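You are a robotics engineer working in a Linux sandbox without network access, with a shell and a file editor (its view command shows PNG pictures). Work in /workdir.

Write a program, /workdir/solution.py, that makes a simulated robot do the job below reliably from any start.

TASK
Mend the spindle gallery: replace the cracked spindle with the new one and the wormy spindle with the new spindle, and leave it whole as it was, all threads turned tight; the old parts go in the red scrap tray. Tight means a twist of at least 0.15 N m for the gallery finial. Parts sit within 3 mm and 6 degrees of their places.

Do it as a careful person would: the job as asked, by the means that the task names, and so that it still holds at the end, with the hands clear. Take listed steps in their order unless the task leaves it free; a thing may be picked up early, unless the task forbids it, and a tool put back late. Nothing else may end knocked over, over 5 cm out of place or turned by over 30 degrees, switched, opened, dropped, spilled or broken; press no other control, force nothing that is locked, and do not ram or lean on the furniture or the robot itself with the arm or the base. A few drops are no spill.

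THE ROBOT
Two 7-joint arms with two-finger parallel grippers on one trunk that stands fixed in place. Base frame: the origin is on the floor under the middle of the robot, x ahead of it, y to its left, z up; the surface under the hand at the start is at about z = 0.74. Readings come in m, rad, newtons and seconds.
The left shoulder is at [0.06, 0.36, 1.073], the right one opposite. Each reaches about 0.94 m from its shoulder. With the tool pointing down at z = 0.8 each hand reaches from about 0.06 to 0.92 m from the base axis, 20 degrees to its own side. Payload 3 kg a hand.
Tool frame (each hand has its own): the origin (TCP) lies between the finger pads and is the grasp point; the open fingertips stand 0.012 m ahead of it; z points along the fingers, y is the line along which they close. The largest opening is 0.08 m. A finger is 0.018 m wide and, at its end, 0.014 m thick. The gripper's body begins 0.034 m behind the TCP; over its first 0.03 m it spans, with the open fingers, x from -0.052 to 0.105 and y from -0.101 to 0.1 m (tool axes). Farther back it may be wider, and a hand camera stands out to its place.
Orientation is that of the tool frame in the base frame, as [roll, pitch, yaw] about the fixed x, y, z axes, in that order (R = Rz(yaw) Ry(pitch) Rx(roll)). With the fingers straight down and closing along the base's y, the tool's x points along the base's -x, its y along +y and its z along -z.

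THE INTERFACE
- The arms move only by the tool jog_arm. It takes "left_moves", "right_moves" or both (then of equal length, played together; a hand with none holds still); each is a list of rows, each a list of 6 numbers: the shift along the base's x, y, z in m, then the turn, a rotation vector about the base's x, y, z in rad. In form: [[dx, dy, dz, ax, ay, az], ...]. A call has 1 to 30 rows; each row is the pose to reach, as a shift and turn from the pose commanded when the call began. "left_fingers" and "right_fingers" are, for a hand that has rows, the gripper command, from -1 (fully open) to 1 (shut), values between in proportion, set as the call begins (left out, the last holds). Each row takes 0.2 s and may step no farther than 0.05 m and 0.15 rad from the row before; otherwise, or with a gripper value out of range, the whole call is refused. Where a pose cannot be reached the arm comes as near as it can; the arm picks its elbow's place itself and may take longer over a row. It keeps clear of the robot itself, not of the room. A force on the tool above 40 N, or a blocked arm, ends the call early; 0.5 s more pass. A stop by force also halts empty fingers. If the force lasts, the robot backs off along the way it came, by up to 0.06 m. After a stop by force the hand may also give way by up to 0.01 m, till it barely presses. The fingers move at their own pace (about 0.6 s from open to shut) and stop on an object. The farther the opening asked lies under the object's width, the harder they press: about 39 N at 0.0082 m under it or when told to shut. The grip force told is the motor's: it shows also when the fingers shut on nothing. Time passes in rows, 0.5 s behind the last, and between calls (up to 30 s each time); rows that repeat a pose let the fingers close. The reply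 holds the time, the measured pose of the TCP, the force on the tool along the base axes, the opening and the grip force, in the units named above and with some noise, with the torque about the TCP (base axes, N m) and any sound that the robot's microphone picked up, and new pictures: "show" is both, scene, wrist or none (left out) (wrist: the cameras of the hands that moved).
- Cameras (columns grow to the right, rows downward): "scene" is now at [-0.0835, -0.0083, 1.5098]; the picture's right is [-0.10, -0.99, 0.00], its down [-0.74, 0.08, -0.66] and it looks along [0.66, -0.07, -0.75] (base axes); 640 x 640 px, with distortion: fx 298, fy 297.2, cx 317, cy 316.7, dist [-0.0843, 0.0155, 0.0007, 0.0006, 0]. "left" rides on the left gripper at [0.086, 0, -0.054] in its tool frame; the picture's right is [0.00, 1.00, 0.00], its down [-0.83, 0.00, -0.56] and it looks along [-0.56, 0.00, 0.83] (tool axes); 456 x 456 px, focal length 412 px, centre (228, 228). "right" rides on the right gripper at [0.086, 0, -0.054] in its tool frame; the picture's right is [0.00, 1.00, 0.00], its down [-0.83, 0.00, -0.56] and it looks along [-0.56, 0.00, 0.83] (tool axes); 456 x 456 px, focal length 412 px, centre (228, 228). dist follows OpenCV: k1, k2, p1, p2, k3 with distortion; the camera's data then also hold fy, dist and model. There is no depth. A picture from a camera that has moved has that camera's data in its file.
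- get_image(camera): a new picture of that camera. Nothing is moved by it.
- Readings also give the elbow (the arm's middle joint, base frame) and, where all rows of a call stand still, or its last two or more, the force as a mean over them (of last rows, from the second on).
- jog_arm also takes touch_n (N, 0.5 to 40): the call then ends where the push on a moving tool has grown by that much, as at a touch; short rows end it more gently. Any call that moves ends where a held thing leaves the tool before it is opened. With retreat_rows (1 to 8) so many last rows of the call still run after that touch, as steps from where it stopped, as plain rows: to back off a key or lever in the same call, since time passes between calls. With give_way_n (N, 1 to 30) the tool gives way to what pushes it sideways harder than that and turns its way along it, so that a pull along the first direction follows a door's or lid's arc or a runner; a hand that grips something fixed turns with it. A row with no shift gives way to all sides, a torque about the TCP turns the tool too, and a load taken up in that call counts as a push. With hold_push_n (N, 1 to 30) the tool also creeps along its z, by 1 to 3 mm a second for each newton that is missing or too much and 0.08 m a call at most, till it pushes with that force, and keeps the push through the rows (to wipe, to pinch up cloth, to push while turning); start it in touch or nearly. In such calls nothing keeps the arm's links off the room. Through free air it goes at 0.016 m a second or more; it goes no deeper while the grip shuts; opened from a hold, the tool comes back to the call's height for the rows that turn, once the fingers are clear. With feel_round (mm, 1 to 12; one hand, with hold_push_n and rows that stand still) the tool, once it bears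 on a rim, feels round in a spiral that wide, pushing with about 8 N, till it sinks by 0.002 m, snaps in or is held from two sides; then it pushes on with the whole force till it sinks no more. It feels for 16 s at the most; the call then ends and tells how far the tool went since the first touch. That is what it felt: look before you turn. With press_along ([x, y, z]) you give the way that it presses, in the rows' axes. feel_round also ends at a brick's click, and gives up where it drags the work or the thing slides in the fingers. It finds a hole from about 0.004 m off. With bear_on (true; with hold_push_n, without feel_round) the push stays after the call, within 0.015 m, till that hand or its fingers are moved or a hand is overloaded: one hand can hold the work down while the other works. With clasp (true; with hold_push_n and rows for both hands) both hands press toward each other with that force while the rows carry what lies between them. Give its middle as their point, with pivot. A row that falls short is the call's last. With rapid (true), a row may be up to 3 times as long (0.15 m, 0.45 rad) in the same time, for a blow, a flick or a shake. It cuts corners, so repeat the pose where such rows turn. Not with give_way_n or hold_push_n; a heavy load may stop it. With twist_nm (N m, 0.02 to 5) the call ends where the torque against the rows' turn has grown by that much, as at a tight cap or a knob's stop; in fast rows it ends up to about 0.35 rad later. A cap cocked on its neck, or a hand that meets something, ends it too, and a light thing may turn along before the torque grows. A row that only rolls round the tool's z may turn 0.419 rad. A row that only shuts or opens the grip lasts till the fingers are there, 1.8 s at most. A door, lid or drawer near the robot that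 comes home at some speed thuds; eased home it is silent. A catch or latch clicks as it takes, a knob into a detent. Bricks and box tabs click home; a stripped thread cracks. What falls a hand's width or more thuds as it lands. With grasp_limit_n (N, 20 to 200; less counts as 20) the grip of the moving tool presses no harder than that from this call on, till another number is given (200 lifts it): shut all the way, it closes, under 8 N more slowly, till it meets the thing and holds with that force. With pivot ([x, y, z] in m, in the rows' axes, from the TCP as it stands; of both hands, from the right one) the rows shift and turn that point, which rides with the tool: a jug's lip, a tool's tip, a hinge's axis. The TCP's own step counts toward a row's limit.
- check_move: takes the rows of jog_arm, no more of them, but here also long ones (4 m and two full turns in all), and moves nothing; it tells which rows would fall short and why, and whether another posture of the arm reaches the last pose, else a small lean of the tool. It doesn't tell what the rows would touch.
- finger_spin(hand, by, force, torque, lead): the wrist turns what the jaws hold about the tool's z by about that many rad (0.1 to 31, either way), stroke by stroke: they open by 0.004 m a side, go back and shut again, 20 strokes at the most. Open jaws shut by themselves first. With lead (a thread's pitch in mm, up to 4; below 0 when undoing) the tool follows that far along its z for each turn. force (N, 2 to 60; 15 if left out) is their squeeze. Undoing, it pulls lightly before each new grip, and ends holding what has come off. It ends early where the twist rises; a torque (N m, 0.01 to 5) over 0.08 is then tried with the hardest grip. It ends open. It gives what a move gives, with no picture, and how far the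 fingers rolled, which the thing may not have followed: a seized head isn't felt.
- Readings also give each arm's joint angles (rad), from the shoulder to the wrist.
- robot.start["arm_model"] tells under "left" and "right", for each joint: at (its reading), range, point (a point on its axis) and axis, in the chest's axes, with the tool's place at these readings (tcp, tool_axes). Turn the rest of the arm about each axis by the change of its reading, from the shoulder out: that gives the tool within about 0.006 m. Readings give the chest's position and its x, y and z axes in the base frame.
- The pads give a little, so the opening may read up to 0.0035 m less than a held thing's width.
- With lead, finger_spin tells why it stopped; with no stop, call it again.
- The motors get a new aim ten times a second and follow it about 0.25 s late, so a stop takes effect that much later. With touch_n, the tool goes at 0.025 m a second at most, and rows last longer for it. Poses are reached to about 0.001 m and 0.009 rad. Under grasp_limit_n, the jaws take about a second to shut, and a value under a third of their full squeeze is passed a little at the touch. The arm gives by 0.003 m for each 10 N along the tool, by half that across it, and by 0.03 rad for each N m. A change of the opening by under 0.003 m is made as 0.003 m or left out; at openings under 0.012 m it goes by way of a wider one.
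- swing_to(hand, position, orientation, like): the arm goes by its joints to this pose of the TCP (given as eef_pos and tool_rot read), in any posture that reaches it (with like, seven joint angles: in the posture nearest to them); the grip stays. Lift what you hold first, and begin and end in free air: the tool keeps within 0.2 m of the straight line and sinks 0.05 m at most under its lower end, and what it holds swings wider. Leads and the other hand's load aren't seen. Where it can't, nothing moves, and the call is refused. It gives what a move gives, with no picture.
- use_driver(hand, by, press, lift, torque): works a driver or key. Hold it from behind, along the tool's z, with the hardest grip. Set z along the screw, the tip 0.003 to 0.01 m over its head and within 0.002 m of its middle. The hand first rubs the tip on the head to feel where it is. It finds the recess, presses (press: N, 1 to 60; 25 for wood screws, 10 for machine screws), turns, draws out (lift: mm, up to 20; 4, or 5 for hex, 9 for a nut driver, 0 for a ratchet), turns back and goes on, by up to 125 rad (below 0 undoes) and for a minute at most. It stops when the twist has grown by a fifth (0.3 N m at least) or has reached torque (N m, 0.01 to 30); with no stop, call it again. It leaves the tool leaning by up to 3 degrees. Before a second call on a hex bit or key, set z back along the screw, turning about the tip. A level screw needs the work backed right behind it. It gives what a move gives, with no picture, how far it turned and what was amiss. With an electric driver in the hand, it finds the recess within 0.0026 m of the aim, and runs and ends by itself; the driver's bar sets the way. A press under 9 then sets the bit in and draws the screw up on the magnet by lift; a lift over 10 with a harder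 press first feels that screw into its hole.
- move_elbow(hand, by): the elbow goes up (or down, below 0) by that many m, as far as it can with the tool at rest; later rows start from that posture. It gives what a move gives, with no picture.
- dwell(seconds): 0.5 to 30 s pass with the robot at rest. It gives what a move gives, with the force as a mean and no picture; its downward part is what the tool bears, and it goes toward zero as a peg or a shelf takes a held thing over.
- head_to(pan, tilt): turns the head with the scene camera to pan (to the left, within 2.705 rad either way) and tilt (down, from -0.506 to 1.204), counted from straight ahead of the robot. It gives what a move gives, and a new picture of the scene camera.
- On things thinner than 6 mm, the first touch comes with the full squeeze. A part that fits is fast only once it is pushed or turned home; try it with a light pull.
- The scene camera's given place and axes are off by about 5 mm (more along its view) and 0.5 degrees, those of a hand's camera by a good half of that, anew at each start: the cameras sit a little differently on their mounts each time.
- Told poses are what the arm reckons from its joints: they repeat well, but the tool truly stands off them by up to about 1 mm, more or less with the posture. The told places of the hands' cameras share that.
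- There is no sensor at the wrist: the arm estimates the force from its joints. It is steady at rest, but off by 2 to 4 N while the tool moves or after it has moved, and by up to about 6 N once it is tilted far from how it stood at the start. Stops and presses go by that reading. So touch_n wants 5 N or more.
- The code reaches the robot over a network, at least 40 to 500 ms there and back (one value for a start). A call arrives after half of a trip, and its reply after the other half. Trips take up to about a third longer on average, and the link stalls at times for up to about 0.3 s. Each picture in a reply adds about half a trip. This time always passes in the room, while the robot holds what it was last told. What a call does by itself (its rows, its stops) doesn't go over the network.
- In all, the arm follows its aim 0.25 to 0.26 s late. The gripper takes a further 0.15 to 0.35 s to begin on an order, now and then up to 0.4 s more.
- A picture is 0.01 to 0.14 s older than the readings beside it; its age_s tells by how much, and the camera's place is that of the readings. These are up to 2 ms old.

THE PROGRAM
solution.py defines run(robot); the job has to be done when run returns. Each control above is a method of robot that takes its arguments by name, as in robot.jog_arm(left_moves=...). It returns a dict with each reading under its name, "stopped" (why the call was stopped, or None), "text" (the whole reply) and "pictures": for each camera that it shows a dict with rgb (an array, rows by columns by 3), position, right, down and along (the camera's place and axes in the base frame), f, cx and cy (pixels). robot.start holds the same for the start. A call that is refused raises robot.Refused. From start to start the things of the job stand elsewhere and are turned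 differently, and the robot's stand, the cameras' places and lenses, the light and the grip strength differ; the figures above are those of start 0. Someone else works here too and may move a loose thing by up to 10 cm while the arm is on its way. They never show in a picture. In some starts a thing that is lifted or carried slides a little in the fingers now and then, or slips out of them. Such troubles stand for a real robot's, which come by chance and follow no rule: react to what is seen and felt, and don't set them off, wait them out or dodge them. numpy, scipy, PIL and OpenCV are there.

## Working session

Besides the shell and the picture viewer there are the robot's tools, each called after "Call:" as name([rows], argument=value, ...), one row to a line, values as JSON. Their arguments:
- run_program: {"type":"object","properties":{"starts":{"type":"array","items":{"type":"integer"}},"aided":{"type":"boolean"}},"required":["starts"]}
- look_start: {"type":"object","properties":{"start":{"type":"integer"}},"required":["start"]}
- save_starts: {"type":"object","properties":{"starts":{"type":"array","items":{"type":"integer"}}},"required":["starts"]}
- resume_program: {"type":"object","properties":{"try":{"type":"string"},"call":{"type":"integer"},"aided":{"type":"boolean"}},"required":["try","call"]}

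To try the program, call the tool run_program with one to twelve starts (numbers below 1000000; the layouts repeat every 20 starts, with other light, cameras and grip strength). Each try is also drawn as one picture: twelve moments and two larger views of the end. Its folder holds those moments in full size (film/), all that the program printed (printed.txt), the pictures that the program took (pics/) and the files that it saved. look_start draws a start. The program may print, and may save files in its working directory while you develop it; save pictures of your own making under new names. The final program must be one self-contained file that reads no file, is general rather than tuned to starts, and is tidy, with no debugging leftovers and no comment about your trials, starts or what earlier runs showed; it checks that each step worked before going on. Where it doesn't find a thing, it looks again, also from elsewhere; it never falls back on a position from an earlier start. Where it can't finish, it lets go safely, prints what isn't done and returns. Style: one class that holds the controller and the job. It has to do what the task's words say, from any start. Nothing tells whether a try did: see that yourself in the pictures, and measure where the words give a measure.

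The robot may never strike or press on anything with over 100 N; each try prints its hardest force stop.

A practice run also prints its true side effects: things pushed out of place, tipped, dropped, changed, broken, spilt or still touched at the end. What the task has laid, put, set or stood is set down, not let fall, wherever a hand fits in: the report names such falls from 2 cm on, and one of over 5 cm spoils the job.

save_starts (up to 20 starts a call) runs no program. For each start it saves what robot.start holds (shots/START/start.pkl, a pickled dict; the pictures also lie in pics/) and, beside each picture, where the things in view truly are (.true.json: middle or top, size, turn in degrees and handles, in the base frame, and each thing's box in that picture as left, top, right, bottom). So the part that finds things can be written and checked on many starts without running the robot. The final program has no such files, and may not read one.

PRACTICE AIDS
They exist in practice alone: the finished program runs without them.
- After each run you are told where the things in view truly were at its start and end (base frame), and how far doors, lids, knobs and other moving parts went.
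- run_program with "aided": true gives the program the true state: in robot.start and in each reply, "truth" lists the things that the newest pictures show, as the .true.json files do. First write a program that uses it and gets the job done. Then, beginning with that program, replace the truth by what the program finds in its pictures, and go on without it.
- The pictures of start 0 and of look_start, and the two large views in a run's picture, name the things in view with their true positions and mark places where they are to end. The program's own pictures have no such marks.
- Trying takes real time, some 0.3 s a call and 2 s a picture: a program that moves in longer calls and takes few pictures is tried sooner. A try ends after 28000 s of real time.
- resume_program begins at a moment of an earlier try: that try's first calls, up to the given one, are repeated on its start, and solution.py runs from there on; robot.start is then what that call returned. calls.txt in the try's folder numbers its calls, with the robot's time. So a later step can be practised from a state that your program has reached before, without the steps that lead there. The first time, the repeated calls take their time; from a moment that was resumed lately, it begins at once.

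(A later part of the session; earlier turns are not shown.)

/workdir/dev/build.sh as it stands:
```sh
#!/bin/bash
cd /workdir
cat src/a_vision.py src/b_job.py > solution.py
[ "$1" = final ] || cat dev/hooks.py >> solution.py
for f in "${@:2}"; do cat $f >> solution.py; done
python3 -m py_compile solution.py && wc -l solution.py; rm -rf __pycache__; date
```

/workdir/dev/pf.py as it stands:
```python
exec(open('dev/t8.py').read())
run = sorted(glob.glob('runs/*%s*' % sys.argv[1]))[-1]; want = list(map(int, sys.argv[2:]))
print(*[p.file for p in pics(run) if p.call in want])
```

```bash
cd /workdir && sed -n 430,840p src/b_job.py
```

```text
        self.park(hand)
        self.set_jaws(hand, 0.08)
        self.table_views = [covered(self.look_at_table(hand, spot, 0.4, yaw * SIDE[hand], lean), self.obstacles())
                            for yaw, lean in ((-1.5, 0.0), (0.0, -0.45), (0.0, 0.1), (1.3, 0.0))]
        return self.table_views

    def rests(self, what, T):
        """Whether a thing at pose T has the table or a known thing to rest on."""
        body = place(T, skin(what.solids))
        return min(body[:, 2].min() - self.table, gaps(body, self.obstacles()).min()) < 0.02

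    def find(self, hand, part):
        """Finds a part that lies loose, whichever way, near where it was last seen.

        A spindle in the tray is scrap and does not count. One on the wooden board is told by its paler hue.
        """
        part.T, looks, taken = None, [(part.what, self.obstacles(part.what.tint), 0.6)], []
        if part.what is SPINDLE:
            standing = [(SPINDLE.solids, self.base @ at(0, y, SLOT_Z)) for y in self.filled]
            standing += [(SPINDLE.solids, self.stand @ at(0, y, STAND_Z)) for y in self.stocked]
            looks, taken = [*looks, (PALE_SPINDLE, standing, 0.74)], [(TRAY.solids, self.tray), *standing]

        def possible(points):
            return (points[:, 2] > self.table + 4 * MM) & (gaps(points, taken) > 0)

        room = (lattice(0.26, 5 * MM)[:, None] + np.arange(5, 165, 5)[:, None] * MM * UP).reshape(-1, 3)
        for spot in self.spots_round(part.last_seen, 0.2):
            views = self.look_round(hand, spot)
            for what, alike, support in looks:
                T = find_fallen(views, what, strays(views, what.tint, spot + room, alike), possible, support)
                if T is not None and self.rests(what, T):
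                    if what is FINIAL and tilt(T) < 0.12:
                        T = pose(self.under(T[:3, 3], max(0.0, T[2, 3] - self.table)))
                    part.T = part.last_seen = T
                    return
        raise RuntimeError(f'the {part.name} is not to be found')

    # ------------------------------------------------------------ loose parts

    def misfit(self, part, grip):
        """How far a grip is from one with which the part can be put in its place."""
        grip = untwisted(inverse(part.shaft) @ grip)
        lean = grip_lean(grip)
        if not part.leans:
            return max(0.0, 0.55 - abs(lean))
        crossing = grip[2, 3] + grip[0, 3] / np.tan(lean) if abs(lean) > 0.15 else part.holds[0]
        return (max(0.0, part.leans[0] - lean, lean - part.leans[1])
                + 20 * max(0.0, abs(crossing - part.holds[0]) - part.slack))

    def grips(self, hand, part, T):
        """Yields the ways to grip a part at pose T, with their cost. Jaws that close askew turn it straight."""
        shaft = T @ part.shaft
        if part is self.rail and shaft[:3, 2] @ self.base[:3, 1] * SIDE[hand] > 0:
            shaft = nudge(shaft, [0, 0, 0, np.pi, 0, 0])
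        axis = shaft[:3, 2]
        yaws, leans = FULL_TURN + np.arctan2(axis[1], axis[0]), np.arange(-5, 6) * 0.15
        most_skew, most_off = 1.1 if part.what is SPINDLE else 0.2, 4 if part is self.finial else 10
        for yaw, lean, hold, back in itertools.product(yaws, leans, part.holds, (0, 3, 6, 9, 12)):
            goal = tool_pose(place(shaft, hold * UP), yaw, lean) @ at(z=-back)
            x, y, z = axis @ goal[:3, :3]
            skew = np.arcsin(min(abs(y), 1.0))
            if skew < most_skew and back * np.hypot(x, y) < most_off:
                grip = part.shaft @ tool_pose(hold * UP, 0, np.arctan2(-x, -z)) @ at(z=-back)
                blocked = any(apart(goal, B) < 0.015 and abs(goal[:3, 1] @ B[:3, 1]) > 0.9 for B in self.blocked)
                cost = (self.misfit(part, grip) + 4 * skew + 0.4 * abs(lean) + 0.02 * back + 3 * blocked
                        + 0.05 * abs(self.roll(hand, goal)) + (10 * abs(hold) if part is self.rail else 0))
                opening = min(0.08, (part.widths.max() + 0.018 * np.sin(skew)) / np.cos(skew) + 0.011)
                yield NS(cost=cost, goal=goal, grip=grip, opening=opening)

    def plan_grip(self, hand, part, T):
        """The handiest grip on a part at pose T that has room and catches nothing else in the jaws, or None."""
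        options = sorted(self.grips(hand, part, T), key=lambda option: option.cost)
        for margin, extra_cost in ((7 * MM, 0.5), (3 * MM, np.inf)):
            for option in options:
                openings = (option.opening, part.widths[0])
                if (option.cost <= options[0].cost + extra_cost
                        and all(self.has_room(hand, option.goal, opening, margin) for opening in openings)
                        and self.can_visit(hand, option.goal)):
                    return option
        return None

    def shoves(self, part, T):
        """Yields ways to shove a part at pose T into the open. The rail is best moved along its length."""
        spots = place(T @ part.shaft, np.outer(np.unique(np.linspace(part.holds.min(), part.holds.max(), 5)), UP))
        if part is self.rail:
            first, *_, last = sorted(spots, key=lambda spot: -SIDE[self.holder] * spot[1])
            step = 0.02 * unit((first - last) * [1, 1, 0])
            yield from self.strokes(part, [(last - 0.6 * step, first, step), (first, first, step)])
        steps = [turn(UP * angle) @ X * 0.01 for angle in FULL_TURN[::2]]
        yield from self.strokes(part, [(spot, spot, step) for spot in spots for step in steps])

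    def strokes(self, part, ways):
        """Yields strokes for the ways that gain room, which are (spot to shove, spot to be freed, step).

        Each is the place of the fingertips, their shift, and whether they drag the part by its top, which is
        the last resort for one that lies close against a wall.
        """
        things, shoves, radius = self.obstacles(), [], part.widths[0] / 2
        for spot, freed, step in ways:
            low, high = (gaps(freed + np.outer(range(6), step) + z * UP, things) for z in (0.0, 0.12))
            gain = np.minimum(high, 0.14) + 0.5 * np.minimum(low, 0.042)
            gain = (gain - gain[0]) * np.cumprod(low >= min(low[0], radius) - 2 * MM)
            if gain.max() > 0.004:
                shoves.append((gain.max(), spot, step * gain.argmax()))
        shoves.sort(key=lambda shove: -shove[0])
        for _, spot, shift in shoves:
            for lift, back in itertools.product((-6 * MM, 3 * MM, 6 * MM), (8 * MM, 13 * MM, 19 * MM)):
                yield spot - (radius + back) * unit(shift) + lift * UP, shift + (back - 0.01) * unit(shift), False
        for lift, ahead, (_, spot, shift) in itertools.product((5 * MM, 14 * MM), (0, 4 * MM, 8 * MM), shoves):
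            yield spot + ahead * unit(shift) + (radius + lift) * UP, shift, True

    def plan_shove(self, hand, part, T):
        """The first of the shoves for which the hand has room, with a tool pose for the place of the fingertips."""
        tips, leans = skin(fingers(0.0), 5 * MM), (0.0, 0.15, 0.3, 0.38, 0.46, 0.54, -0.3, -0.6)
        turns = [tool_pose((0, 0, 0), yaw, lean) @ at(z=-FINGERTIP) for lean in leans for yaw in FULL_TURN]
        turns = [raised(R, -place(R, tips)[:, 2].min()) for R in turns]
        outlines = np.vstack([place(R, skin(HAND + fingers(0.0), 0.05)) for R in turns])
        for point, shift, on_top in self.shoves(part, T):
            roomy = gaps(point + outlines, self.obstacles()).reshape(len(turns), -1).min(1) > 0
            for start in (pose(point) @ R for R in itertools.compress(turns, roomy)):
                if gaps(place(start, tips), [(part.what.solids, T)]).min() > MM and self.has_room(hand, start, 0.0):
                    share = max(itertools.takewhile(lambda k: self.has_room(hand, pose(k * shift) @ start, 0.0),
                                                    np.linspace(0.125, 1, 8)), default=0)
                    if share > 0.3 and self.can_visit(hand, start):
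                        return start, share * shift, on_top
        raise RuntimeError(f'there is no getting at the {part.name} where it lies')

    def shove_clear(self, hand, part, T):
        start, shift, on_top = self.plan_shove(hand, part, T)
        self.set_jaws(hand, 0.0)
        self.travel(hand, raised(start, 0.04))
        self.come_down(hand, start, 0.012 * on_top)
        if on_top:
            self.jog(hand, pose(shift) @ self.tool(hand), 0.004, hold_push_n=6)
        else:
            self.jog(hand, pose(shift + MM * UP) @ self.tool(hand), 0.004, touch_n=8)
        self.move(hand, raised(self.tool(hand), 0.05))

    def pick_up(self, hand, part):
        """Grips and lifts a part that lies loose, shoving it into the open first if need be."""
        for _ in range(4):
            if part.T is None:
                self.find(hand, part)
            T, part.T = part.T, None
            self.unfold(hand)
            plan = self.plan_grip(hand, part, T)
            if plan:
                break
            self.shove_clear(hand, part, T)
        else:
            raise RuntimeError(f'the {part.name} does not come into the open')
        self.set_jaws(hand, plan.opening)
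        self.blocked.append(plan.goal)
        view = covered(self.look_from(hand, raised(plan.goal, 0.05)), self.obstacles())
        found = fit([view], part.what, T, np.repeat([2 * MM, 0.02], 3), 10)
        if found.support < 0.35 or found.contrast < 0.15:
            raise RuntimeError(f'the {part.name} is no longer where it was seen')
        goal = pose((place(found.T @ inverse(T), plan.goal[:3, 3]) - plan.goal[:3, 3]) * [1, 1, 0]) @ plan.goal
        touched = self.come_down(hand, goal)
        short = self.tool(hand)[2, 3] - goal[2, 3]
        if short > 5 * MM:
            raise RuntimeError(f'the {hand} hand does not get down to the {part.name}')
        self.blocked.pop()
        self.settle(hand, raised(goal, short + MM if touched else 0))
        self.grasp(hand, part, plan.grip @ inverse(goal) @ self.tool(hand))
        self.move(hand, raised(self.tool(hand), 0.03), 0.005, touch_n=20)

    def hold(self, hand, part):
        """Sees to it that the hand holds the part so that it can be put in its place, changing the grip if need be."""
        for _ in range(4):
            if not self.load[hand]:
                self.pick_up(hand, part)
            if self.misfit(part, part.grip) < 0.05 and abs(part.width - part.widths[0]) < 3 * MM:
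                return
            if not (part is self.finial and self.stand_finial_up(hand)):
                self.lay_aside(hand)
        raise RuntimeError(f'the {part.name} cannot be brought into a proper grip')

    def is_bare(self, points):
        """Whether the last views of the table show nothing but its even top under these points."""
        points, seen = self.under(points), False
        for view in self.table_views:
            pixels = project(view, points[in_sight(view, points)])
            if len(pixels) > 0.8 * len(points):
                shade, seen = sample(view.rgb, pixels).sum(1), True
                if sample(view.tints['plain'], pixels).mean() < 0.9 or shade.std() > 0.2 * shade.mean():
                    return False
        return seen

    def work_spot(self):
        """The spot on the table in front of the gallery, round which parts are set down."""
        return place(self.base, np.array([-120, 0, TABLE_Z]) * MM)

    def way_to_lay(self, part, yaw):
        """How the held finial or spindle is set on the work spot in a way that it can rest, and then gripped better."""
        lean, spot = grip_lean(part.grip), self.work_spot()
        tip = np.pi / 2 if part.what is SPINDLE else FINIAL_LYING if abs(lean) > 1.0 else 0.0
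        T = tool_pose(spot, yaw, np.clip(lean - np.sign(lean) * tip, -0.75, 0.42))
        body = place(T @ inverse(part.grip), skin(part.what.solids))
        T = raised(T, self.table + MM - np.vstack([body, place(T, skin(fingers(part.width + 0.013)))])[:, 2].min())
        rest = pose(self.under((T @ inverse(part.grip))[:3, 3], 0.01 if tip else 0.0),
                    turn(UP * (yaw + np.pi * (tip * lean < 0))) @ turn(Y * tip))
        again = rest @ tool_pose(part.holds[0] * UP, 0, max(tip - 0.6, 0.0)) @ at(z=-9)
        low = np.vstack([place(T, HAND_SKIN), place(again, HAND_SKIN)])
        return NS(poses=(T, again), body=body, ground=(body[::12, None] + lattice(0.012, 0.012)).reshape(-1, 3),
                  low=low[low[:, 2] < self.table + 0.042][::4])

    def free_place(self, hand):
        """A tool pose that sets the load on bare table, if possible with room to grip it properly afterwards."""
        spot, things, shifts = self.work_spot(), self.obstacles(), lattice(0.26, 0.02)
        ahead, sideways = (shifts @ self.base[:3, :2]).T
        shifts = shifts[(np.abs(ahead) < 0.11) & (sideways * SIDE[hand] > -0.11)]
        shifts = shifts[gaps(spot + shifts, things) > 0.025]
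        cost = 0.1 * np.linalg.norm(shifts, axis=1) - np.minimum(gaps(spot + shifts, things), 0.045)
        ways = [self.way_to_lay(self.load[hand], yaw)
                for yaw in sorted(FULL_TURN, key=lambda yaw: abs(self.roll(hand, tool_pose(spot, yaw))))]
        for margin, count in ((0.01, 2), (0.003, 2), (0.003, 1)):
            for shift, way in itertools.product(shifts[np.argsort(cost)], ways):
                poses, low = [pose(shift) @ T for T in way.poses[:count]], way.low + shift
                if (gaps(way.body + shift, things).min() > margin + 0.005
                        and all(self.has_room(hand, T, 0.04, margin) for T in poses)
                        and self.is_bare(np.vstack([way.ground + shift, low[gaps(low, things) > 0.035]]))
                        and self.can_visit(hand, poses[0])):
                    return poses[0]
        raise RuntimeError(f'there is no free place for the {self.load[hand].name}')

    def beside_gallery(self, height):
        """Where the rail waits."""
        return self.base @ at(0, 550 * SIDE[self.holder], height)

    def set_down(self, hand, goal):
        """Lowers the load until it meets its support, which it does at about the goal, and lets go."""
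        if not self.come_down(hand, raised(goal, 0.015), 0.035):
            raise RuntimeError(f'the {self.load[hand].name} did not meet its support')
        self.release(hand)

    def lay_aside(self, hand):
        """Sets the load down on the table. A rail that is held on edge is then tipped over on to its face."""
        part = self.load[hand]
        goal = self.beside_gallery(TABLE_Z + 7) @ part.grip if part is self.rail else self.free_place(hand)
        self.travel(hand, raised(goal, 0.04))
        self.set_down(hand, goal)
        if part is self.rail and part.width < part.widths[0]:
            self.set_jaws(hand, 0.08)
            self.move(hand, pose(self.under(self.tool(hand)[:3, 3], 0.036), goal[:3, :3]))
            self.jog(hand, self.tool(hand) @ at(y=55), 0.005, touch_n=10)
        self.move(hand, raised(self.tool(hand), 0.05), 0.015)

    def stand_finial_up(self, hand):
        """Stands a finial that is held from the side on the rail, where the hand can lean. Tells whether it did."""
        grip, lean = self.finial.grip, grip_lean(self.finial.grip)
        if not (self.rail.home and 0.7 < abs(lean) < 2.05):
            return False
        most = max(1.25, abs(lean) - 0.5)
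        for y, yaw in itertools.product((77, -77), (0.0, 0.15, -0.15)):
            spot = self.base @ at(0, y * SIDE[hand], FINIAL_Z + 7)
            yaw += heading(spot) + np.pi * (lean < 0)
            goal = tool_pose(spot[:3, 3], yaw, np.clip(lean, -most, most))
            goal[:3, 3] += spot[:3, 3] - (goal @ inverse(grip))[:3, 3]
            over = tool_pose(goal[:3, 3] + 0.05 * UP, yaw)
            if self.has_room(hand, raised(goal, 0.008), 0.04) and self.can_visit(hand, over, goal):
                self.travel(hand, over)
                self.move(hand, raised(goal, 0.04), 0.025)
                self.set_down(hand, goal)
                self.move(hand, raised(self.tool(hand), 0.06), 0.015)
                self.move(hand, raised(over, 0.02))
                return True
        return False

    # ------------------------------------------------------------ getting to know the place

    def survey(self):
        """Finds the gallery, the stand and the tray with the head camera, and shares out the work."""
        for hand in SIDE:
            self.park(hand)
        for pan, tilt_down in ((0.0, 0.8), (0.4, 0.9), (-0.4, 0.9), (0.0, 0.6)):
            self.call('head_to', pan=pan, tilt=tilt_down)
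            view = self.look('scene')
            ahead = pose([0.65, pan, TABLE_HEIGHT]) @ at(z=-TABLE_Z)
            found = locate(view, gallery(), ahead, 0.45, np.linspace(-1.4, 1.4, 17))
            if found.support > 0.5 and found.contrast > 0.35:
                break
        else:
            raise RuntimeError('the gallery is not to be found')
        self.base = found.T
        around = pose(place(self.base, UP * TABLE_Z * MM))
        self.stand = locate(view, stand(), around, 0.4, HALF_TURN, avoid=[(BOARD, self.base)]).T
        self.tray = locate(view, TRAY, around, 0.45, HALF_TURN, avoid=[(BOARD, self.base)]).T
        hands = sorted(SIDE, key=lambda hand: SIDE[hand] * (self.stand[1, 3] - self.base[1, 3]))
        if not self.in_reach(hands[0], self.base @ at(z=FINIAL_Z + 60) @ self.FINIAL_GRIP):
            hands.reverse()
        self.holder, self.fitter = hands
        self.rail.shaft = pose(R=np.array([-UP, X * SIDE[self.holder], -Y * SIDE[self.holder]]).T)

    def feel_height(self, hand):
        """How high the gallery stands, from a touch on its rail with the fingertips."""
        self.set_jaws(hand, 0.012)
        spot = self.base @ tool_pose(np.array([0, 77 * SIDE[hand], FINIAL_Z + FINGERTIP]) * MM)
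        self.travel(hand, raised(spot, 0.012))
        if not self.jog(hand, raised(spot, -0.009), 0.001, touch_n=6):
            raise RuntimeError(f'the {hand} hand does not feel the rail')
        height = self.tool(hand)[2, 3] - (FINIAL_Z + FINGERTIP) * MM
        self.move(hand, raised(self.tool(hand), 0.04))
        self.set_jaws(hand, 0.08)
        return height

    def calibrate(self, hand, poses):
        """Finds how the hand's camera sits on its mount, from views of the gallery at these tool poses."""
        for yaw in (0.0, 0.3, -0.3):
            overview = self.look_at_gallery(hand, (0, 0, 80), 0.42, yaw, 0.2)
            found = locate(overview, self.gallery(), self.base, 0.06, (-0.08, 0, 0.08))
            if found.support > 0.35 and found.contrast > 0.25:
                break
        else:
            raise RuntimeError(f'the {hand} hand does not see the gallery')
        self.base = found.T
        views = [overview] + [self.look_from(hand, self.base @ T) for T in poses]
        rough = fit([tinted(view, 'teal') for view in views], self.gallery(), self.base,
                    [8 * MM, 8 * MM, 3 * MM, 0.002, 0.002, 0.02], 30, mount=self.mount[hand])
        self.base = upright(rough.T)
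        self.base[2, 3] = self.feel_height(hand)
        found = max((fit(views, self.gallery(), self.base, [3 * MM, 3 * MM, 0.05 * MM, 0.002, 0.002, 0.01], reach,
                         mount=rough.mount) for reach in (8, 14)), key=lambda f: f.support)
        if found.support < 0.6:
            raise RuntimeError(f'the views of the {hand} hand do not agree')
        self.mount[hand], self.base = found.mount, upright(found.T)
        self.table = self.base[2, 3] + TABLE_Z * MM
        for view in views:
            view.eye = nudge(view.told, found.mount)
        return views

    def rate_spindles(self, hand, yaw=0.0):
        """For each slot, the blemishes of its spindle and whether that stands in its place."""
        rating = {}
        for y in (-77, 77):
            view = self.look_at_gallery(hand, (0, y, 68), 0.25, yaw, 0.5)
            base = self.measure_base([view])
            view = covered(view, self.obstacles('teal'))
            for slot in (slot for slot in SLOTS if slot * y > 0):
                seat = base @ at(0, slot, SLOT_Z)
                found = fit([view], SPINDLE, seat, [MM, MM, 2 * MM, 0.03, 0.03, 0])
                rating[slot] = blemishes(view, seat)
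                rating[slot].seated = found.support > 0.4 and apart(found.T, seat) < 4 * MM
        return rating

    def examine(self):
        """Readies the hand that changes the spindles, and finds the slots of the cracked and the wormy one."""
        hand = self.fitter
        self.calibrate(hand, [viewpoint(np.array(point) * MM, distance, yaw * SIDE[hand], lean)
                              for point, distance, yaw, lean in (((0, 0, 110), 0.22, 1.0, -0.2),
                                                                 ((0, 0, 110), 0.22, -1.0, 0.0),
                                                                 ((0, 50, 90), 0.2, 0.0, 0.6),
                                                                 ((0, -50, 90), 0.2, 0.0, 0.6))])
        worst = {slot: NS(share=0.0, length=0.0) for slot in SLOTS}
        for yaw in (0.0, 0.5, -0.5):
            for slot, seen in self.rate_spindles(hand, yaw).items():
                worst[slot] = max(worst[slot], seen, key=lambda b: b.share)
            order = sorted(SLOTS, key=lambda slot: -worst[slot].share)
            if worst[order[1]].share > 0.015 + 2 * worst[order[2]].share:
                break
        else:
            raise RuntimeError('the damaged spindles cannot be told from the sound ones')
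        self.seek_stand(hand)
        self.park(hand)
        return sorted(order[:2], key=lambda slot: -worst[slot].length)

    def round_poses(self, hand, T):
        """Tool poses over T, a quarter turn apart, across the range of the wrist."""
        middle = self.bearing(hand, T) - SIDE[hand] * np.pi / 4
        return [tool_pose(T[:3, 3], middle + SIDE[hand] * k * np.pi / 2) for k in (1.5, 0.5, -0.5, -1.5)]

    def prepare(self):
        """Readies the hand that takes the gallery apart, and looks over the table in front of it and behind."""
        hand = self.holder
        over = self.round_poses(hand, self.base @ at(z=FINIAL_Z + 75))
        views = self.calibrate(hand, [viewpoint(UP * 0.09, 0.24, lean=0.5)] + [inverse(self.base) @ T for T in over])
        guess = self.base @ at(180, 0, TABLE_Z) @ pose(R=turn(Y * LEAFLET_LEAN))
        found = locate(covered(views[0], self.obstacles('teal')), LEAFLET, guess, 0.16, np.linspace(-0.6, 0.6, 9),
                       avoid=[(BOARD, self.base)])
        self.leaflet = found.T if found.contrast > 0.17 else None
        self.seek_tray(hand)
        self.look_round(hand, self.work_spot())

    # ------------------------------------------------------------ the finial

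    def track_finial(self):
        """Looks for a finial that has got away; it may be on its stud after all."""
        finial = self.finial
        if not finial.home and not self.load[self.holder] and finial.T is None:
            self.find(self.holder, finial)
            off = finial.T[:3, 3] - self.stud[:3, 3]
            if np.hypot(*off[:2]) < 8 * MM and off[2] > -0.01 and tilt(finial.T) < 0.25:
                finial.home, finial.T = True, None

    def look_over_middle(self):
        """Views of the middle of the gallery from all round."""
        hand = self.holder
        self.set_jaws(hand, 0.05)
        return [self.look_from(hand, T) for T in self.round_poses(hand, self.base @ at(z=FINIAL_Z + 55))]

    def hover_over_finial(self):
        """Measures where the finial stands on its stud, and stays above it."""
        hand = self.holder
        self.park(hand)
        views = self.look_over_middle()
        seat = upright(self.measure_base(views) @ at(z=FINIAL_Z))
        found = max((fit(views, FINIAL, raised(seat, z * MM), [2 * MM, 2 * MM, MM, 0, 0, 0]) for z in (0, 3, 6)),
                    key=merit)
        self.stud = raised(found.T, seat[2, 3] - found.T[2, 3])
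        if found.support < 0.35 or found.contrast < 0.3:
            self.finial.home, self.finial.last_seen, self.stud = False, seat, seat
```

```bash
cd /workdir && sed -n 840,1250p src/b_job.py
```

```text
            self.finial.home, self.finial.last_seen, self.stud = False, seat, seat
            raise RuntimeError('the finial is not to be seen on its stud')
        self.set_jaws(hand, 0.04)
        self.travel(hand, self.round_poses(hand, raised(self.stud, 0.05))[2])

    def centre_on_finial(self):
        """Brings the open jaws round the finial on its stud, and returns how high it stands over the rail."""
        hand, view = self.holder, self.look(self.holder)
        found = max((fit([view], FINIAL, raised(self.stud, z * MM), [0.5 * MM, 0.5 * MM, 2 * MM, 0.01, 0.01, 0])
                     for z in (0, 2, 4, 6)), key=merit)
        if found.support < 0.35 or found.contrast < 0.3:
            self.set_jaws(hand, 0.04)
            raise RuntimeError('the finial is not where it was measured')
        height = found.T[2, 3] - self.stud[2, 3]
        centre = self.stud[:3, 3] + UP * np.clip(height + 12.5 * MM, 14 * MM, 19 * MM)
        goal = tool_pose(centre, tool_yaw(self.tool(hand)))
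        if self.opening(hand) < 0.03:
            self.set_jaws(hand, 0.04)
        if apart(goal, self.tool(hand)) > 0.01:
            self.move(hand, goal, 0.01, touch_n=10)
        self.settle(hand, goal)
        return height

    def unscrew_finial(self):
        self.hover_over_finial()
        before = -np.inf
        for _ in range(10):
            height = self.centre_on_finial()
            if height > 4.5 * MM and height - before < 1.2 * MM and self.draw_finial_off():
                return
            before = height
            stopped = self.call('finger_spin', hand=self.holder, by=-31, force=30, torque=0.6, lead=-1.0)
            if 'come off' in (stopped or '') and self.draw_finial_off():
                return
        raise RuntimeError('the finial does not come off')

    def lift_finial(self):
        """Lifts the held finial a little and tells whether the gallery stayed behind; if not, sets it down again."""
        hand, start = self.holder, self.tool(self.holder)
        caught = self.jog(hand, raised(start, 0.007), 0.002, touch_n=20)
        view, seat = self.past_load(hand, self.look(hand)), self.base @ at(z=RAIL_Z)
        rail = max((fit([view], RAIL, raised(seat, z), [1.5 * MM, 1.5 * MM, MM, 0.002, 0.002, 0.006], 10)
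                    for z in (0, 0.005)), key=lambda f: f.support)
        if not caught and rail.support > 0.4 and rail.T[2, 3] - seat[2, 3] < 3 * MM:
            self.move(hand, raised(start, 0.02), 0.005, touch_n=10)
            return True
        self.jog(hand, raised(start, -0.01), 0.0015, touch_n=6)
        return False

    def draw_finial_off(self):
        self.grasp(self.holder, self.finial, self.FINIAL_GRIP)
        if self.lift_finial():
            return True
        self.release(self.holder)
        self.finial.home = True
        return False

    def remove_finial(self):
        self.track_finial()
        if self.finial.home:
            self.unscrew_finial()
        self.hold(self.holder, self.finial)
        self.lay_aside(self.holder)
        self.finial.T = pose(self.under(self.finial.last_seen[:3, 3]))

    def measure_stud(self):
        """Measures from all round where the finial has to sit, and sees that the rail lies in its place."""
        views = self.look_over_middle()
        base = self.measure_base(views)
        rail = fit(views, RAIL, base @ at(z=RAIL_Z), [MM, MM, 3 * MM, 0.02, 0.02, 0.005], 10)
        if rail.support < 0.4 or apart(rail.T, base @ at(z=RAIL_Z)) > 2.5 * MM:
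            self.rail.home = False
            raise RuntimeError('the rail does not lie in its place')
        found = fit(views, thing('gold', [STUD], screens=rail_shapes(RAIL_Z)[0]), base, [MM, MM, 0.2 * MM, 0, 0, 0], 4)
        self.stud = upright(found.T @ at(z=FINIAL_Z))

    def feel_for_stud(self, top):
        """Lowers the finial till it meets the top of its stud, which is early if it has slid. Tells whether it did."""
        hand, grip = self.holder, self.finial.grip
        self.travel(hand, raised(top, 0.035) @ grip)
        if self.jog(hand, raised(top, 0.008) @ grip, 0.003, touch_n=8):
            return True
        self.settle(hand, raised(top, 0.008) @ grip)
        for _ in range(2):
            touched = self.jog(hand, raised(self.tool(hand), -0.014), 0.0015, touch_n=5)
            if not touched or self.held(hand)[2, 3] < top[2, 3] + 0.3 * MM:
                break
        return bool(touched)

    def start_finial(self):
        """Sets the finial on top of its stud. The touch tells how far it has slid down, the picture the rest."""
        hand, finial = self.holder, self.finial
        top = raised(self.stud, STUD_LENGTH * MM)
        for _ in range(4):
            self.hold(hand, finial)
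            touched = self.feel_for_stud(top)
            view, tool = self.look(hand), self.tool(hand)
            resting = raised(self.held(hand), top[2, 3] - self.held(hand)[2, 3])
            rough = fit([tinted(view, 'gold')], FINIAL, resting, [4 * MM, 0.3 * MM, 0.1 * MM, 0, 0.05, 0], 24, tool)
            found = fit([view], FINIAL, rough.T, [2 * MM, 0.3 * MM, 0.1 * MM, 0, 0.03, 0], 4, tool)
            seen = touched and found.contrast > 0.3
            if seen:
                finial.grip = inverse(found.T) @ tool
            if (seen and apart(found.T, top) < 4 * MM and tilt(found.T) < 0.08) or not self.lift_finial():
                self.load[hand], finial.home = None, True
                return
        raise RuntimeError('the finial does not come to sit on its stud')

    def turn_finial_hard(self, hand):
        """A short stroke with a firm grip, whose slipping limits the twist. Tells whether the finial resisted it."""
        middle = self.bearing(hand, self.tool(hand)) - SIDE[hand] * np.pi / 4
        centre, yaw = self.tool(hand)[:3, 3], middle + np.clip(self.roll(hand, self.tool(hand)), -1.0, 1.5)
        for lead in (0.4, 0.2):
            self.move(hand, tool_pose(centre, yaw + lead))
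        self.set_jaws(hand, 0.0, grasp_limit_n=32)
        resisted = self.jog(hand, tool_pose(centre, yaw - 0.2), twist_nm=self.TIGHT_TWIST, turn_step=0.03)
        self.jog(hand, tool_pose(centre, tool_yaw(self.tool(hand)) - 0.45))
        self.set_jaws(hand, 0.04)
        return bool(resisted)

    def refit_finial(self):
        hand, was_down = self.holder, False
        self.track_finial()
        if self.finial.home:
            self.hover_over_finial()
            self.centre_on_finial()
        else:
            self.seek_tray(hand)
            self.start_finial()
        for _ in range(9):
            stopped = self.call('finger_spin', hand=hand, by=31, force=15, torque=0.3, lead=1.0)
            down = self.centre_on_finial() < 2.2 * MM
            if down and (stopped or was_down) and self.turn_finial_hard(hand):
                self.move(hand, raised(self.tool(hand), 0.05))
                return
            was_down = down
        raise RuntimeError('the finial does not turn tight')

    # ------------------------------------------------------------ the rail

    def remove_rail(self):
        """Takes the rail off and holds it low beside the gallery, with the elbow up and out of the other arm's way.

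        If the rail slips out there, it may lie till it is needed.
        """
        hand, rail = self.holder, self.rail
        if rail.home:
            grip = rail.shaft @ tool_pose(lean=np.pi / 2) @ at(z=-3)
            self.park(hand)
            self.set_jaws(hand, 0.05)
            view = self.look_from(hand, self.base @ at(z=RAIL_Z + 45) @ grip)
            found = fit([view], RAIL, self.base @ at(z=RAIL_Z), [1.5 * MM, 1.5 * MM, 0.5 * MM, 0, 0, 0.005])
            if found.support < 0.45:
                raise RuntimeError('the rail is not to be seen on the gallery')
            self.move(hand, found.T @ grip, 0.01, touch_n=10)
            self.settle(hand, found.T @ grip)
            self.grasp(hand, rail, grip)
            self.move(hand, raised(self.tool(hand), 0.03), 0.005, touch_n=15)
        elif not self.load[hand] and apart(rail.last_seen, self.beside_gallery(RAIL_Z)) < 0.13:
            return
        self.hold(hand, rail)
        self.travel(hand, self.beside_gallery(RAIL_Z) @ rail.grip, strict=False)
        self.jog(hand, self.beside_gallery(TABLE_Z + 45) @ rail.grip, 0.01, touch_n=8)
        for _ in range(2):
            self.call('move_elbow', hand=hand, by=0.1)

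    def lower_rail(self):
        """Threads the rail on its pins, and lets go just short of its seat so that the arm does not jam it."""
        hand, rail = self.holder, self.rail
        self.hold(hand, rail)
        for x, y in self.NUDGES:
            views = []
            for back in (45, 0):
                self.travel(hand, self.base @ at(-back, 0, RAIL_Z + 48) @ rail.grip, strict=False)
                views.append(self.look_past_load(hand))
            seat = self.measure_base(views) @ at(x, y, RAIL_Z)
            self.settle(hand, raised(seat, 0.024) @ rail.grip)
            self.jog(hand, raised(self.tool(hand), seat[2, 3] + 2 * MM - self.held(hand)[2, 3]), 0.003, touch_n=8)
            if self.held(hand)[2, 3] - seat[2, 3] < 4.5 * MM:
                self.release(hand)
                rail.home = True
                self.move(hand, raised(self.tool(hand), 0.05))
                return
            self.move(hand, raised(seat, 0.04) @ rail.grip, 0.01)
        raise RuntimeError('the rail does not go down over its pins')

    def refit_rail(self):
        if not self.rail.home:
            self.lower_rail()
        self.measure_stud()

    # ------------------------------------------------------------ the spindles

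    def stance(self, stops, grips):
        """One of the grips on an upright spindle, turned round it if need be, that serves at all the stops.

        The first that serves is taken, but a later one if the step keeps failing.
        """
        serving, tips = [], skin(fingers(0.02), 3 * MM)
        for yaw, grip in itertools.product((0.0, 0.12, -0.12, 0.3, -0.3, 0.6, -0.6), grips):
            grip = pose(R=turn(UP * yaw)) @ grip
            if (all(gaps(place(T @ grip, HAND_SKIN), self.obstacles()).min() > 2 * MM
                    and gaps(place(T @ grip, tips), self.obstacles('teal')).min() > 0 for T in stops)
                    and self.can_visit(self.fitter, *(T @ grip for T in stops))):
                serving.append(grip)
                if len(serving) >= self.setbacks:
                    break
        if not serving:
            raise RuntimeError('the hand has no room at the spindle, or does not reach it')
        return serving[-1]

    def draw_spindle(self, part, T, stop, leans):
        """Grips the spindle that stands at pose T by its upper collar, ready to take it to the stop."""
        hand = self.fitter
        self.park(hand)
        grip = self.stance([T, stop], [tool_pose(part.holds[0] * UP, 0, lean) for lean in leans])
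        self.set_jaws(hand, 0.034)
        view = self.look_from(hand, raised(T @ grip @ at(z=-35), 0.015))
        found = locate(view, SPINDLE, T, 0.006, spread=(2 * MM, 2 * MM, 0.5 * MM, 0.01, 0.01, 0))
        if found.support < 0.4:
            raise RuntimeError(f'the {part.name} is not to be seen in its place')
        goal = pose(place(found.T, grip[:3, 3]), T[:3, :3] @ grip[:3, :3])
        self.move(hand, goal, 0.01, touch_n=10)
        self.settle(hand, goal)
        self.grasp(hand, part, grip)

    def porch(self, slot):
        """Where a spindle is carried in front of its slot, clear of the gallery."""
        return self.base @ at(-100, 0.7 * slot, SLOT_Z + 26)

    def tray_pose(self, hand):
        """The tool pose that lays the held spindle on a free part of the tray's floor, as level as may be."""
        grip, axis = self.load[hand].grip, np.linspace(-11, 102, 8)[:, None] * UP * MM
        others = [(SPINDLE.solids, T) for T in self.scrap]
        tips = min(abs(grip_lean(grip)) + 0.55, np.pi / 2) - np.arange(4) * 0.15
        for least_room, tip in itertools.product((9 * MM, 0.0), tips):
            level, options = at(x=-43) @ pose(R=turn(Y * tip) @ turn(-UP * np.arctan2(grip[1, 2], grip[0, 2]))), []
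            level = raised(level, max(9.5 * MM, -place(level @ grip, skin(fingers(0.032)))[:, 2].min()))
            for yaw, x, y in itertools.product(FULL_TURN, (-26, -13, 0, 13, 26), (-40, -20, 0, 20, 40)):
                rest = at(x, y, TRAY_FLOOR) @ pose(R=turn(UP * yaw)) @ level
                margin = (TRAY.solids[0].high - 3 * MM - np.abs(place(rest, axis)))[:, :2].min()
                T = self.tray @ rest @ grip
                if margin > 0.015 and self.in_reach(hand, T) and self.in_reach(hand, raised(T, 0.17)):
                    room = gaps(self.under(place(self.tray @ rest, axis), 0.014), others).min()
                    rolled = abs(self.roll(hand, T) - self.roll(hand, self.tool(hand)))
                    clear, way_up = self.clearance(raised(T, 0.004), 0.032), self.arm_gap(hand, raised(T, 0.14))
                    if clear > 3 * MM and room >= least_room:
                        options.append((min(margin, 0.025) + 2 * min(room, 0.016) + 5 * min(clear, 0.008)
                                        + 0.6 * min(way_up, ARM_ROOM) - 0.004 * rolled, T))
            for _, T in sorted(options, key=lambda option: -option[0])[:40]:
                if self.can_visit(hand, T):
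                    return T
        raise RuntimeError('the tray is out of reach')

    def lay_in_tray(self):
        hand = self.fitter
        self.measure_load(hand, self.look(hand))
        goal = self.tray_pose(hand)
        self.travel(hand, raised(goal, 0.05))
        self.come_down(hand, goal)
        view = covered(self.past_load(hand, self.look(hand)), [([box((32, 32), (-20, 108))], T) for T in self.scrap])
        floor = place(self.held(hand), np.outer([-11, 20, 50, 80], UP * MM))[:, None] + lattice(0.012, 0.004)
        floor = self.under(floor.reshape(-1, 3), TRAY_FLOOR * MM)
        pixels = project(view, floor[in_sight(view, floor)])
        if apart(self.tool(hand), goal) > 0.022 or sample(view.tints['plain'], pixels).sum() > 0.1 * len(pixels):
            raise RuntimeError('the tray is no longer where it was seen')
        self.release(hand)
        self.move(hand, raised(self.tool(hand), 0.05), 0.015)

    def scrap_spindle(self, part, slot):
        hand = self.fitter
        self.seek_tray(hand)
        if part.home:
            self.seek_stand(hand)
            self.draw_spindle(part, self.base @ at(0, slot, SLOT_Z), self.porch(slot), (0.7, 0.55, 0.3))
            self.filled.remove(slot)
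            self.move(hand, raised(self.tool(hand), 0.02), 0.005, touch_n=30)
            self.travel(hand, self.porch(slot) @ part.grip)
        for _ in range(3):
            if self.load[hand]:
                self.lay_in_tray()
                self.seek_tray(hand)
            if len(self.scrap) > self.scrapped:
                self.scrapped += 1
                return
            self.pick_up(hand, part)
        raise RuntimeError(f'the {part.name} does not stay in the tray')

    def insert_spindle(self, slot):
        hand, over = self.fitter, self.base @ at(0, slot, SLOT_Z + 26)
        part = self.load[hand]
        part.grip = self.stance([self.porch(slot), over, self.base @ at(0, slot, SLOT_Z)], [untwisted(part.grip)])
        for T in (self.porch(slot), over):
            self.travel(hand, T @ part.grip)
        for x, y in self.NUDGES:
            for height in (18, 14):
                hole = place(self.measure_base([self.look_past_load(hand)]), np.array([x, slot + y, SLOT_Z]) * MM)
                seat = pose(hole, turn(UP * (tool_yaw(self.tool(hand)) - tool_yaw(part.grip))))
                self.settle(hand, raised(seat, height * MM) @ part.grip, place(inverse(part.grip), -11 * MM * UP))
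            self.jog(hand, raised(self.tool(hand), -0.017), 0.002, touch_n=5)
            if self.held(hand)[2, 3] - hole[2] < 4 * MM:
                self.release(hand)
                self.filled.append(slot)
                self.move(hand, raised(self.tool(hand) @ at(z=-35), 0.015), 0.015)
                return
            self.move(hand, raised(self.tool(hand), 0.008))
        raise RuntimeError(f'the {part.name} does not go into its hole')

    def fit_spindle(self, part, slot):
        hand = self.fitter
        if part.home:
            self.park(hand)
            self.seek_stand(hand)
            hole = min(self.stocked, key=lambda y: apart(self.stand @ at(0, y), self.porch(slot)))
            T = pose(place(self.stand, np.array([0, hole, STAND_Z]) * MM), self.base[:3, :3])
            self.draw_spindle(part, T, self.base @ at(0, slot, SLOT_Z), (0.4, 0.55, 0.25))
            self.stocked.remove(hole)
            self.move(hand, raised(self.tool(hand), 0.02), 0.005, touch_n=30)
        if slot not in self.filled:
            self.hold(hand, part)
            self.insert_spindle(slot)

    def check_spindles(self):
        """Sees that a spindle stands in each slot, and puts back any that does not."""
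        hand = self.fitter
        self.set_jaws(hand, 0.08)
        for slot, seen in self.rate_spindles(hand).items():
            if not seen.seated and not self.rate_spindles(hand, 0.4)[slot].seated:
                part = make_spindle('spindle')
                part.home, part.last_seen = False, self.base @ at(0, slot, SLOT_Z)
                self.filled = [other for other in self.filled if other != slot]
                self.persist(hand, self.fit_spindle, part, slot)
        self.park(hand)

    # ------------------------------------------------------------ the job

    def persist(self, hand, step, *arguments):
        """Does a step; after a setback, gets the hand clear and takes the step up again."""
        for attempt in range(8):
            self.setbacks = attempt
            try:
                if attempt and hand:
                    wound_up = self.wound_up()
                    self.jog(hand, raised(self.tool(hand), 0.03), 0.01, touch_n=20)
                    if wound_up:
                        self.park(hand)
                return step(*arguments)
            except (RuntimeError, ValueError, self.robot.Refused) as setback:
                print(f'Setback: {setback}.')
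        raise RuntimeError('too many setbacks in one step')

    def replace_spindle(self, old, slot):
        try:
            self.persist(self.fitter, self.scrap_spindle, old, slot)
            self.undone.remove(f'the {old.name} is not in the tray')
        except RuntimeError:
            if old.home or self.load[self.fitter]:
                raise
        self.persist(self.fitter, self.fit_spindle, make_spindle('new spindle'), slot)
        self.undone.remove(f'the {old.name} is not replaced')

    def inspect(self):
        """A last look at the mended gallery."""
        self.set_jaws(self.holder, 0.08)
        for slot, seen in self.rate_spindles(self.holder).items():
            if not seen.seated or seen.share > 0.02:
                self.undone.append(f'the spindle {slot} mm from the middle does not look sound')
        self.park(self.holder)

    def mend(self):
        self.persist(None, self.survey)
        slots = self.persist(self.fitter, self.examine)
        self.persist(self.holder, self.prepare)
        self.undone.append('the finial is not tight')
        self.persist(self.holder, self.remove_finial)
        self.undone.append('the top rail is not back on')
        self.persist(self.holder, self.remove_rail)
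        for old, slot in zip(self.old, slots):
            self.replace_spindle(old, slot)
        self.persist(self.fitter, self.check_spindles)
        self.persist(self.holder, self.refit_rail)
        self.undone.remove('the top rail is not back on')
        self.persist(self.holder, self.refit_finial)
        self.undone.remove('the finial is not tight')
        self.persist(self.holder, self.inspect)

    def let_go(self):
        """Sets down what the hands hold, if need be right where they are, and gets them clear."""
        for hand in SIDE:
            with suppress(RuntimeError, self.robot.Refused):
                if self.load[hand]:
                    self.lay_aside(hand)
            with suppress(RuntimeError, self.robot.Refused):
                if self.load[hand]:
                    self.come_down(hand, raised(self.tool(hand), self.table + 0.015 - self.tool(hand)[2, 3]))
                    self.release(hand)
            with suppress(RuntimeError, self.robot.Refused):
                self.set_jaws(hand, 0.05)
                self.park(hand)

    def run(self):
        try:
            self.mend()
        except Exception as trouble:
            print(f'Giving up: {trouble}.')
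            self.let_go()
        print('Not done: ' + '; '.join(self.undone) + '.' if self.undone else 'The gallery is mended.')


def run(robot):
    GalleryMender(robot).run()
```

```bash
cd /workdir && dev/build.sh final && awk 'length>120{print FILENAME": "FNR}' solution.py; python3 dev/pf.py solution.py 2>&1 | tail -20; grep -n "open(\|truth\|pickle\|\.save\|imwrite" solution.py; cp solution.py dev/solution_final_v2.py; ls
```

```text
1786 solution.py
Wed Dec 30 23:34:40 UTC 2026
Traceback (most recent call last):
  File "/workdir/dev/pf.py", line 2, in <module>
    run = sorted(glob.glob('runs/*%s*' % sys.argv[1]))[-1]; want = list(map(int, sys.argv[2:]))
          ~~~~~~~~~~~~~~~~~~~~~~~~~~~~~~~~~~~~~~~~~~~~^^^^
IndexError: list index out of range
dev
pics
runs
shots
solution.py
src
start0
```

```bash
cd /workdir && cat > /tmp/unused.py <<'E'
import ast,re,collections
src=open('/workdir/solution.py').read()
t=ast.parse(src)
names=[]
for n in ast.walk(t):
    if isinstance(n,(ast.FunctionDef,ast.ClassDef)): names.append(n.name)
for n in t.body:
    if isinstance(n,ast.Assign):
        for x in ast.walk(n.targets[0]):
            if isinstance(x,ast.Name): names.append(x.id)
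for nm in names:
    c=len(re.findall(r'\b'+nm+r'\b',src))
    if c<2: print('unused',nm)
# unused locals
for f in ast.walk(t):
    if isinstance(f,ast.FunctionDef):
        st={x.id for x in ast.walk(f) if isinstance(x,ast.Name) and isinstance(x.ctx,ast.Store)}|{a.arg for a in f.args.args}
        ld={x.id for x in ast.walk(f) if isinstance(x,ast.Name) and isinstance(x.ctx,ast.Load)}
        u=st-ld-{'_','self'}
        if u: print(f.name,u)
E
python3 /tmp/unused.py
```

```text
unused __init__
```

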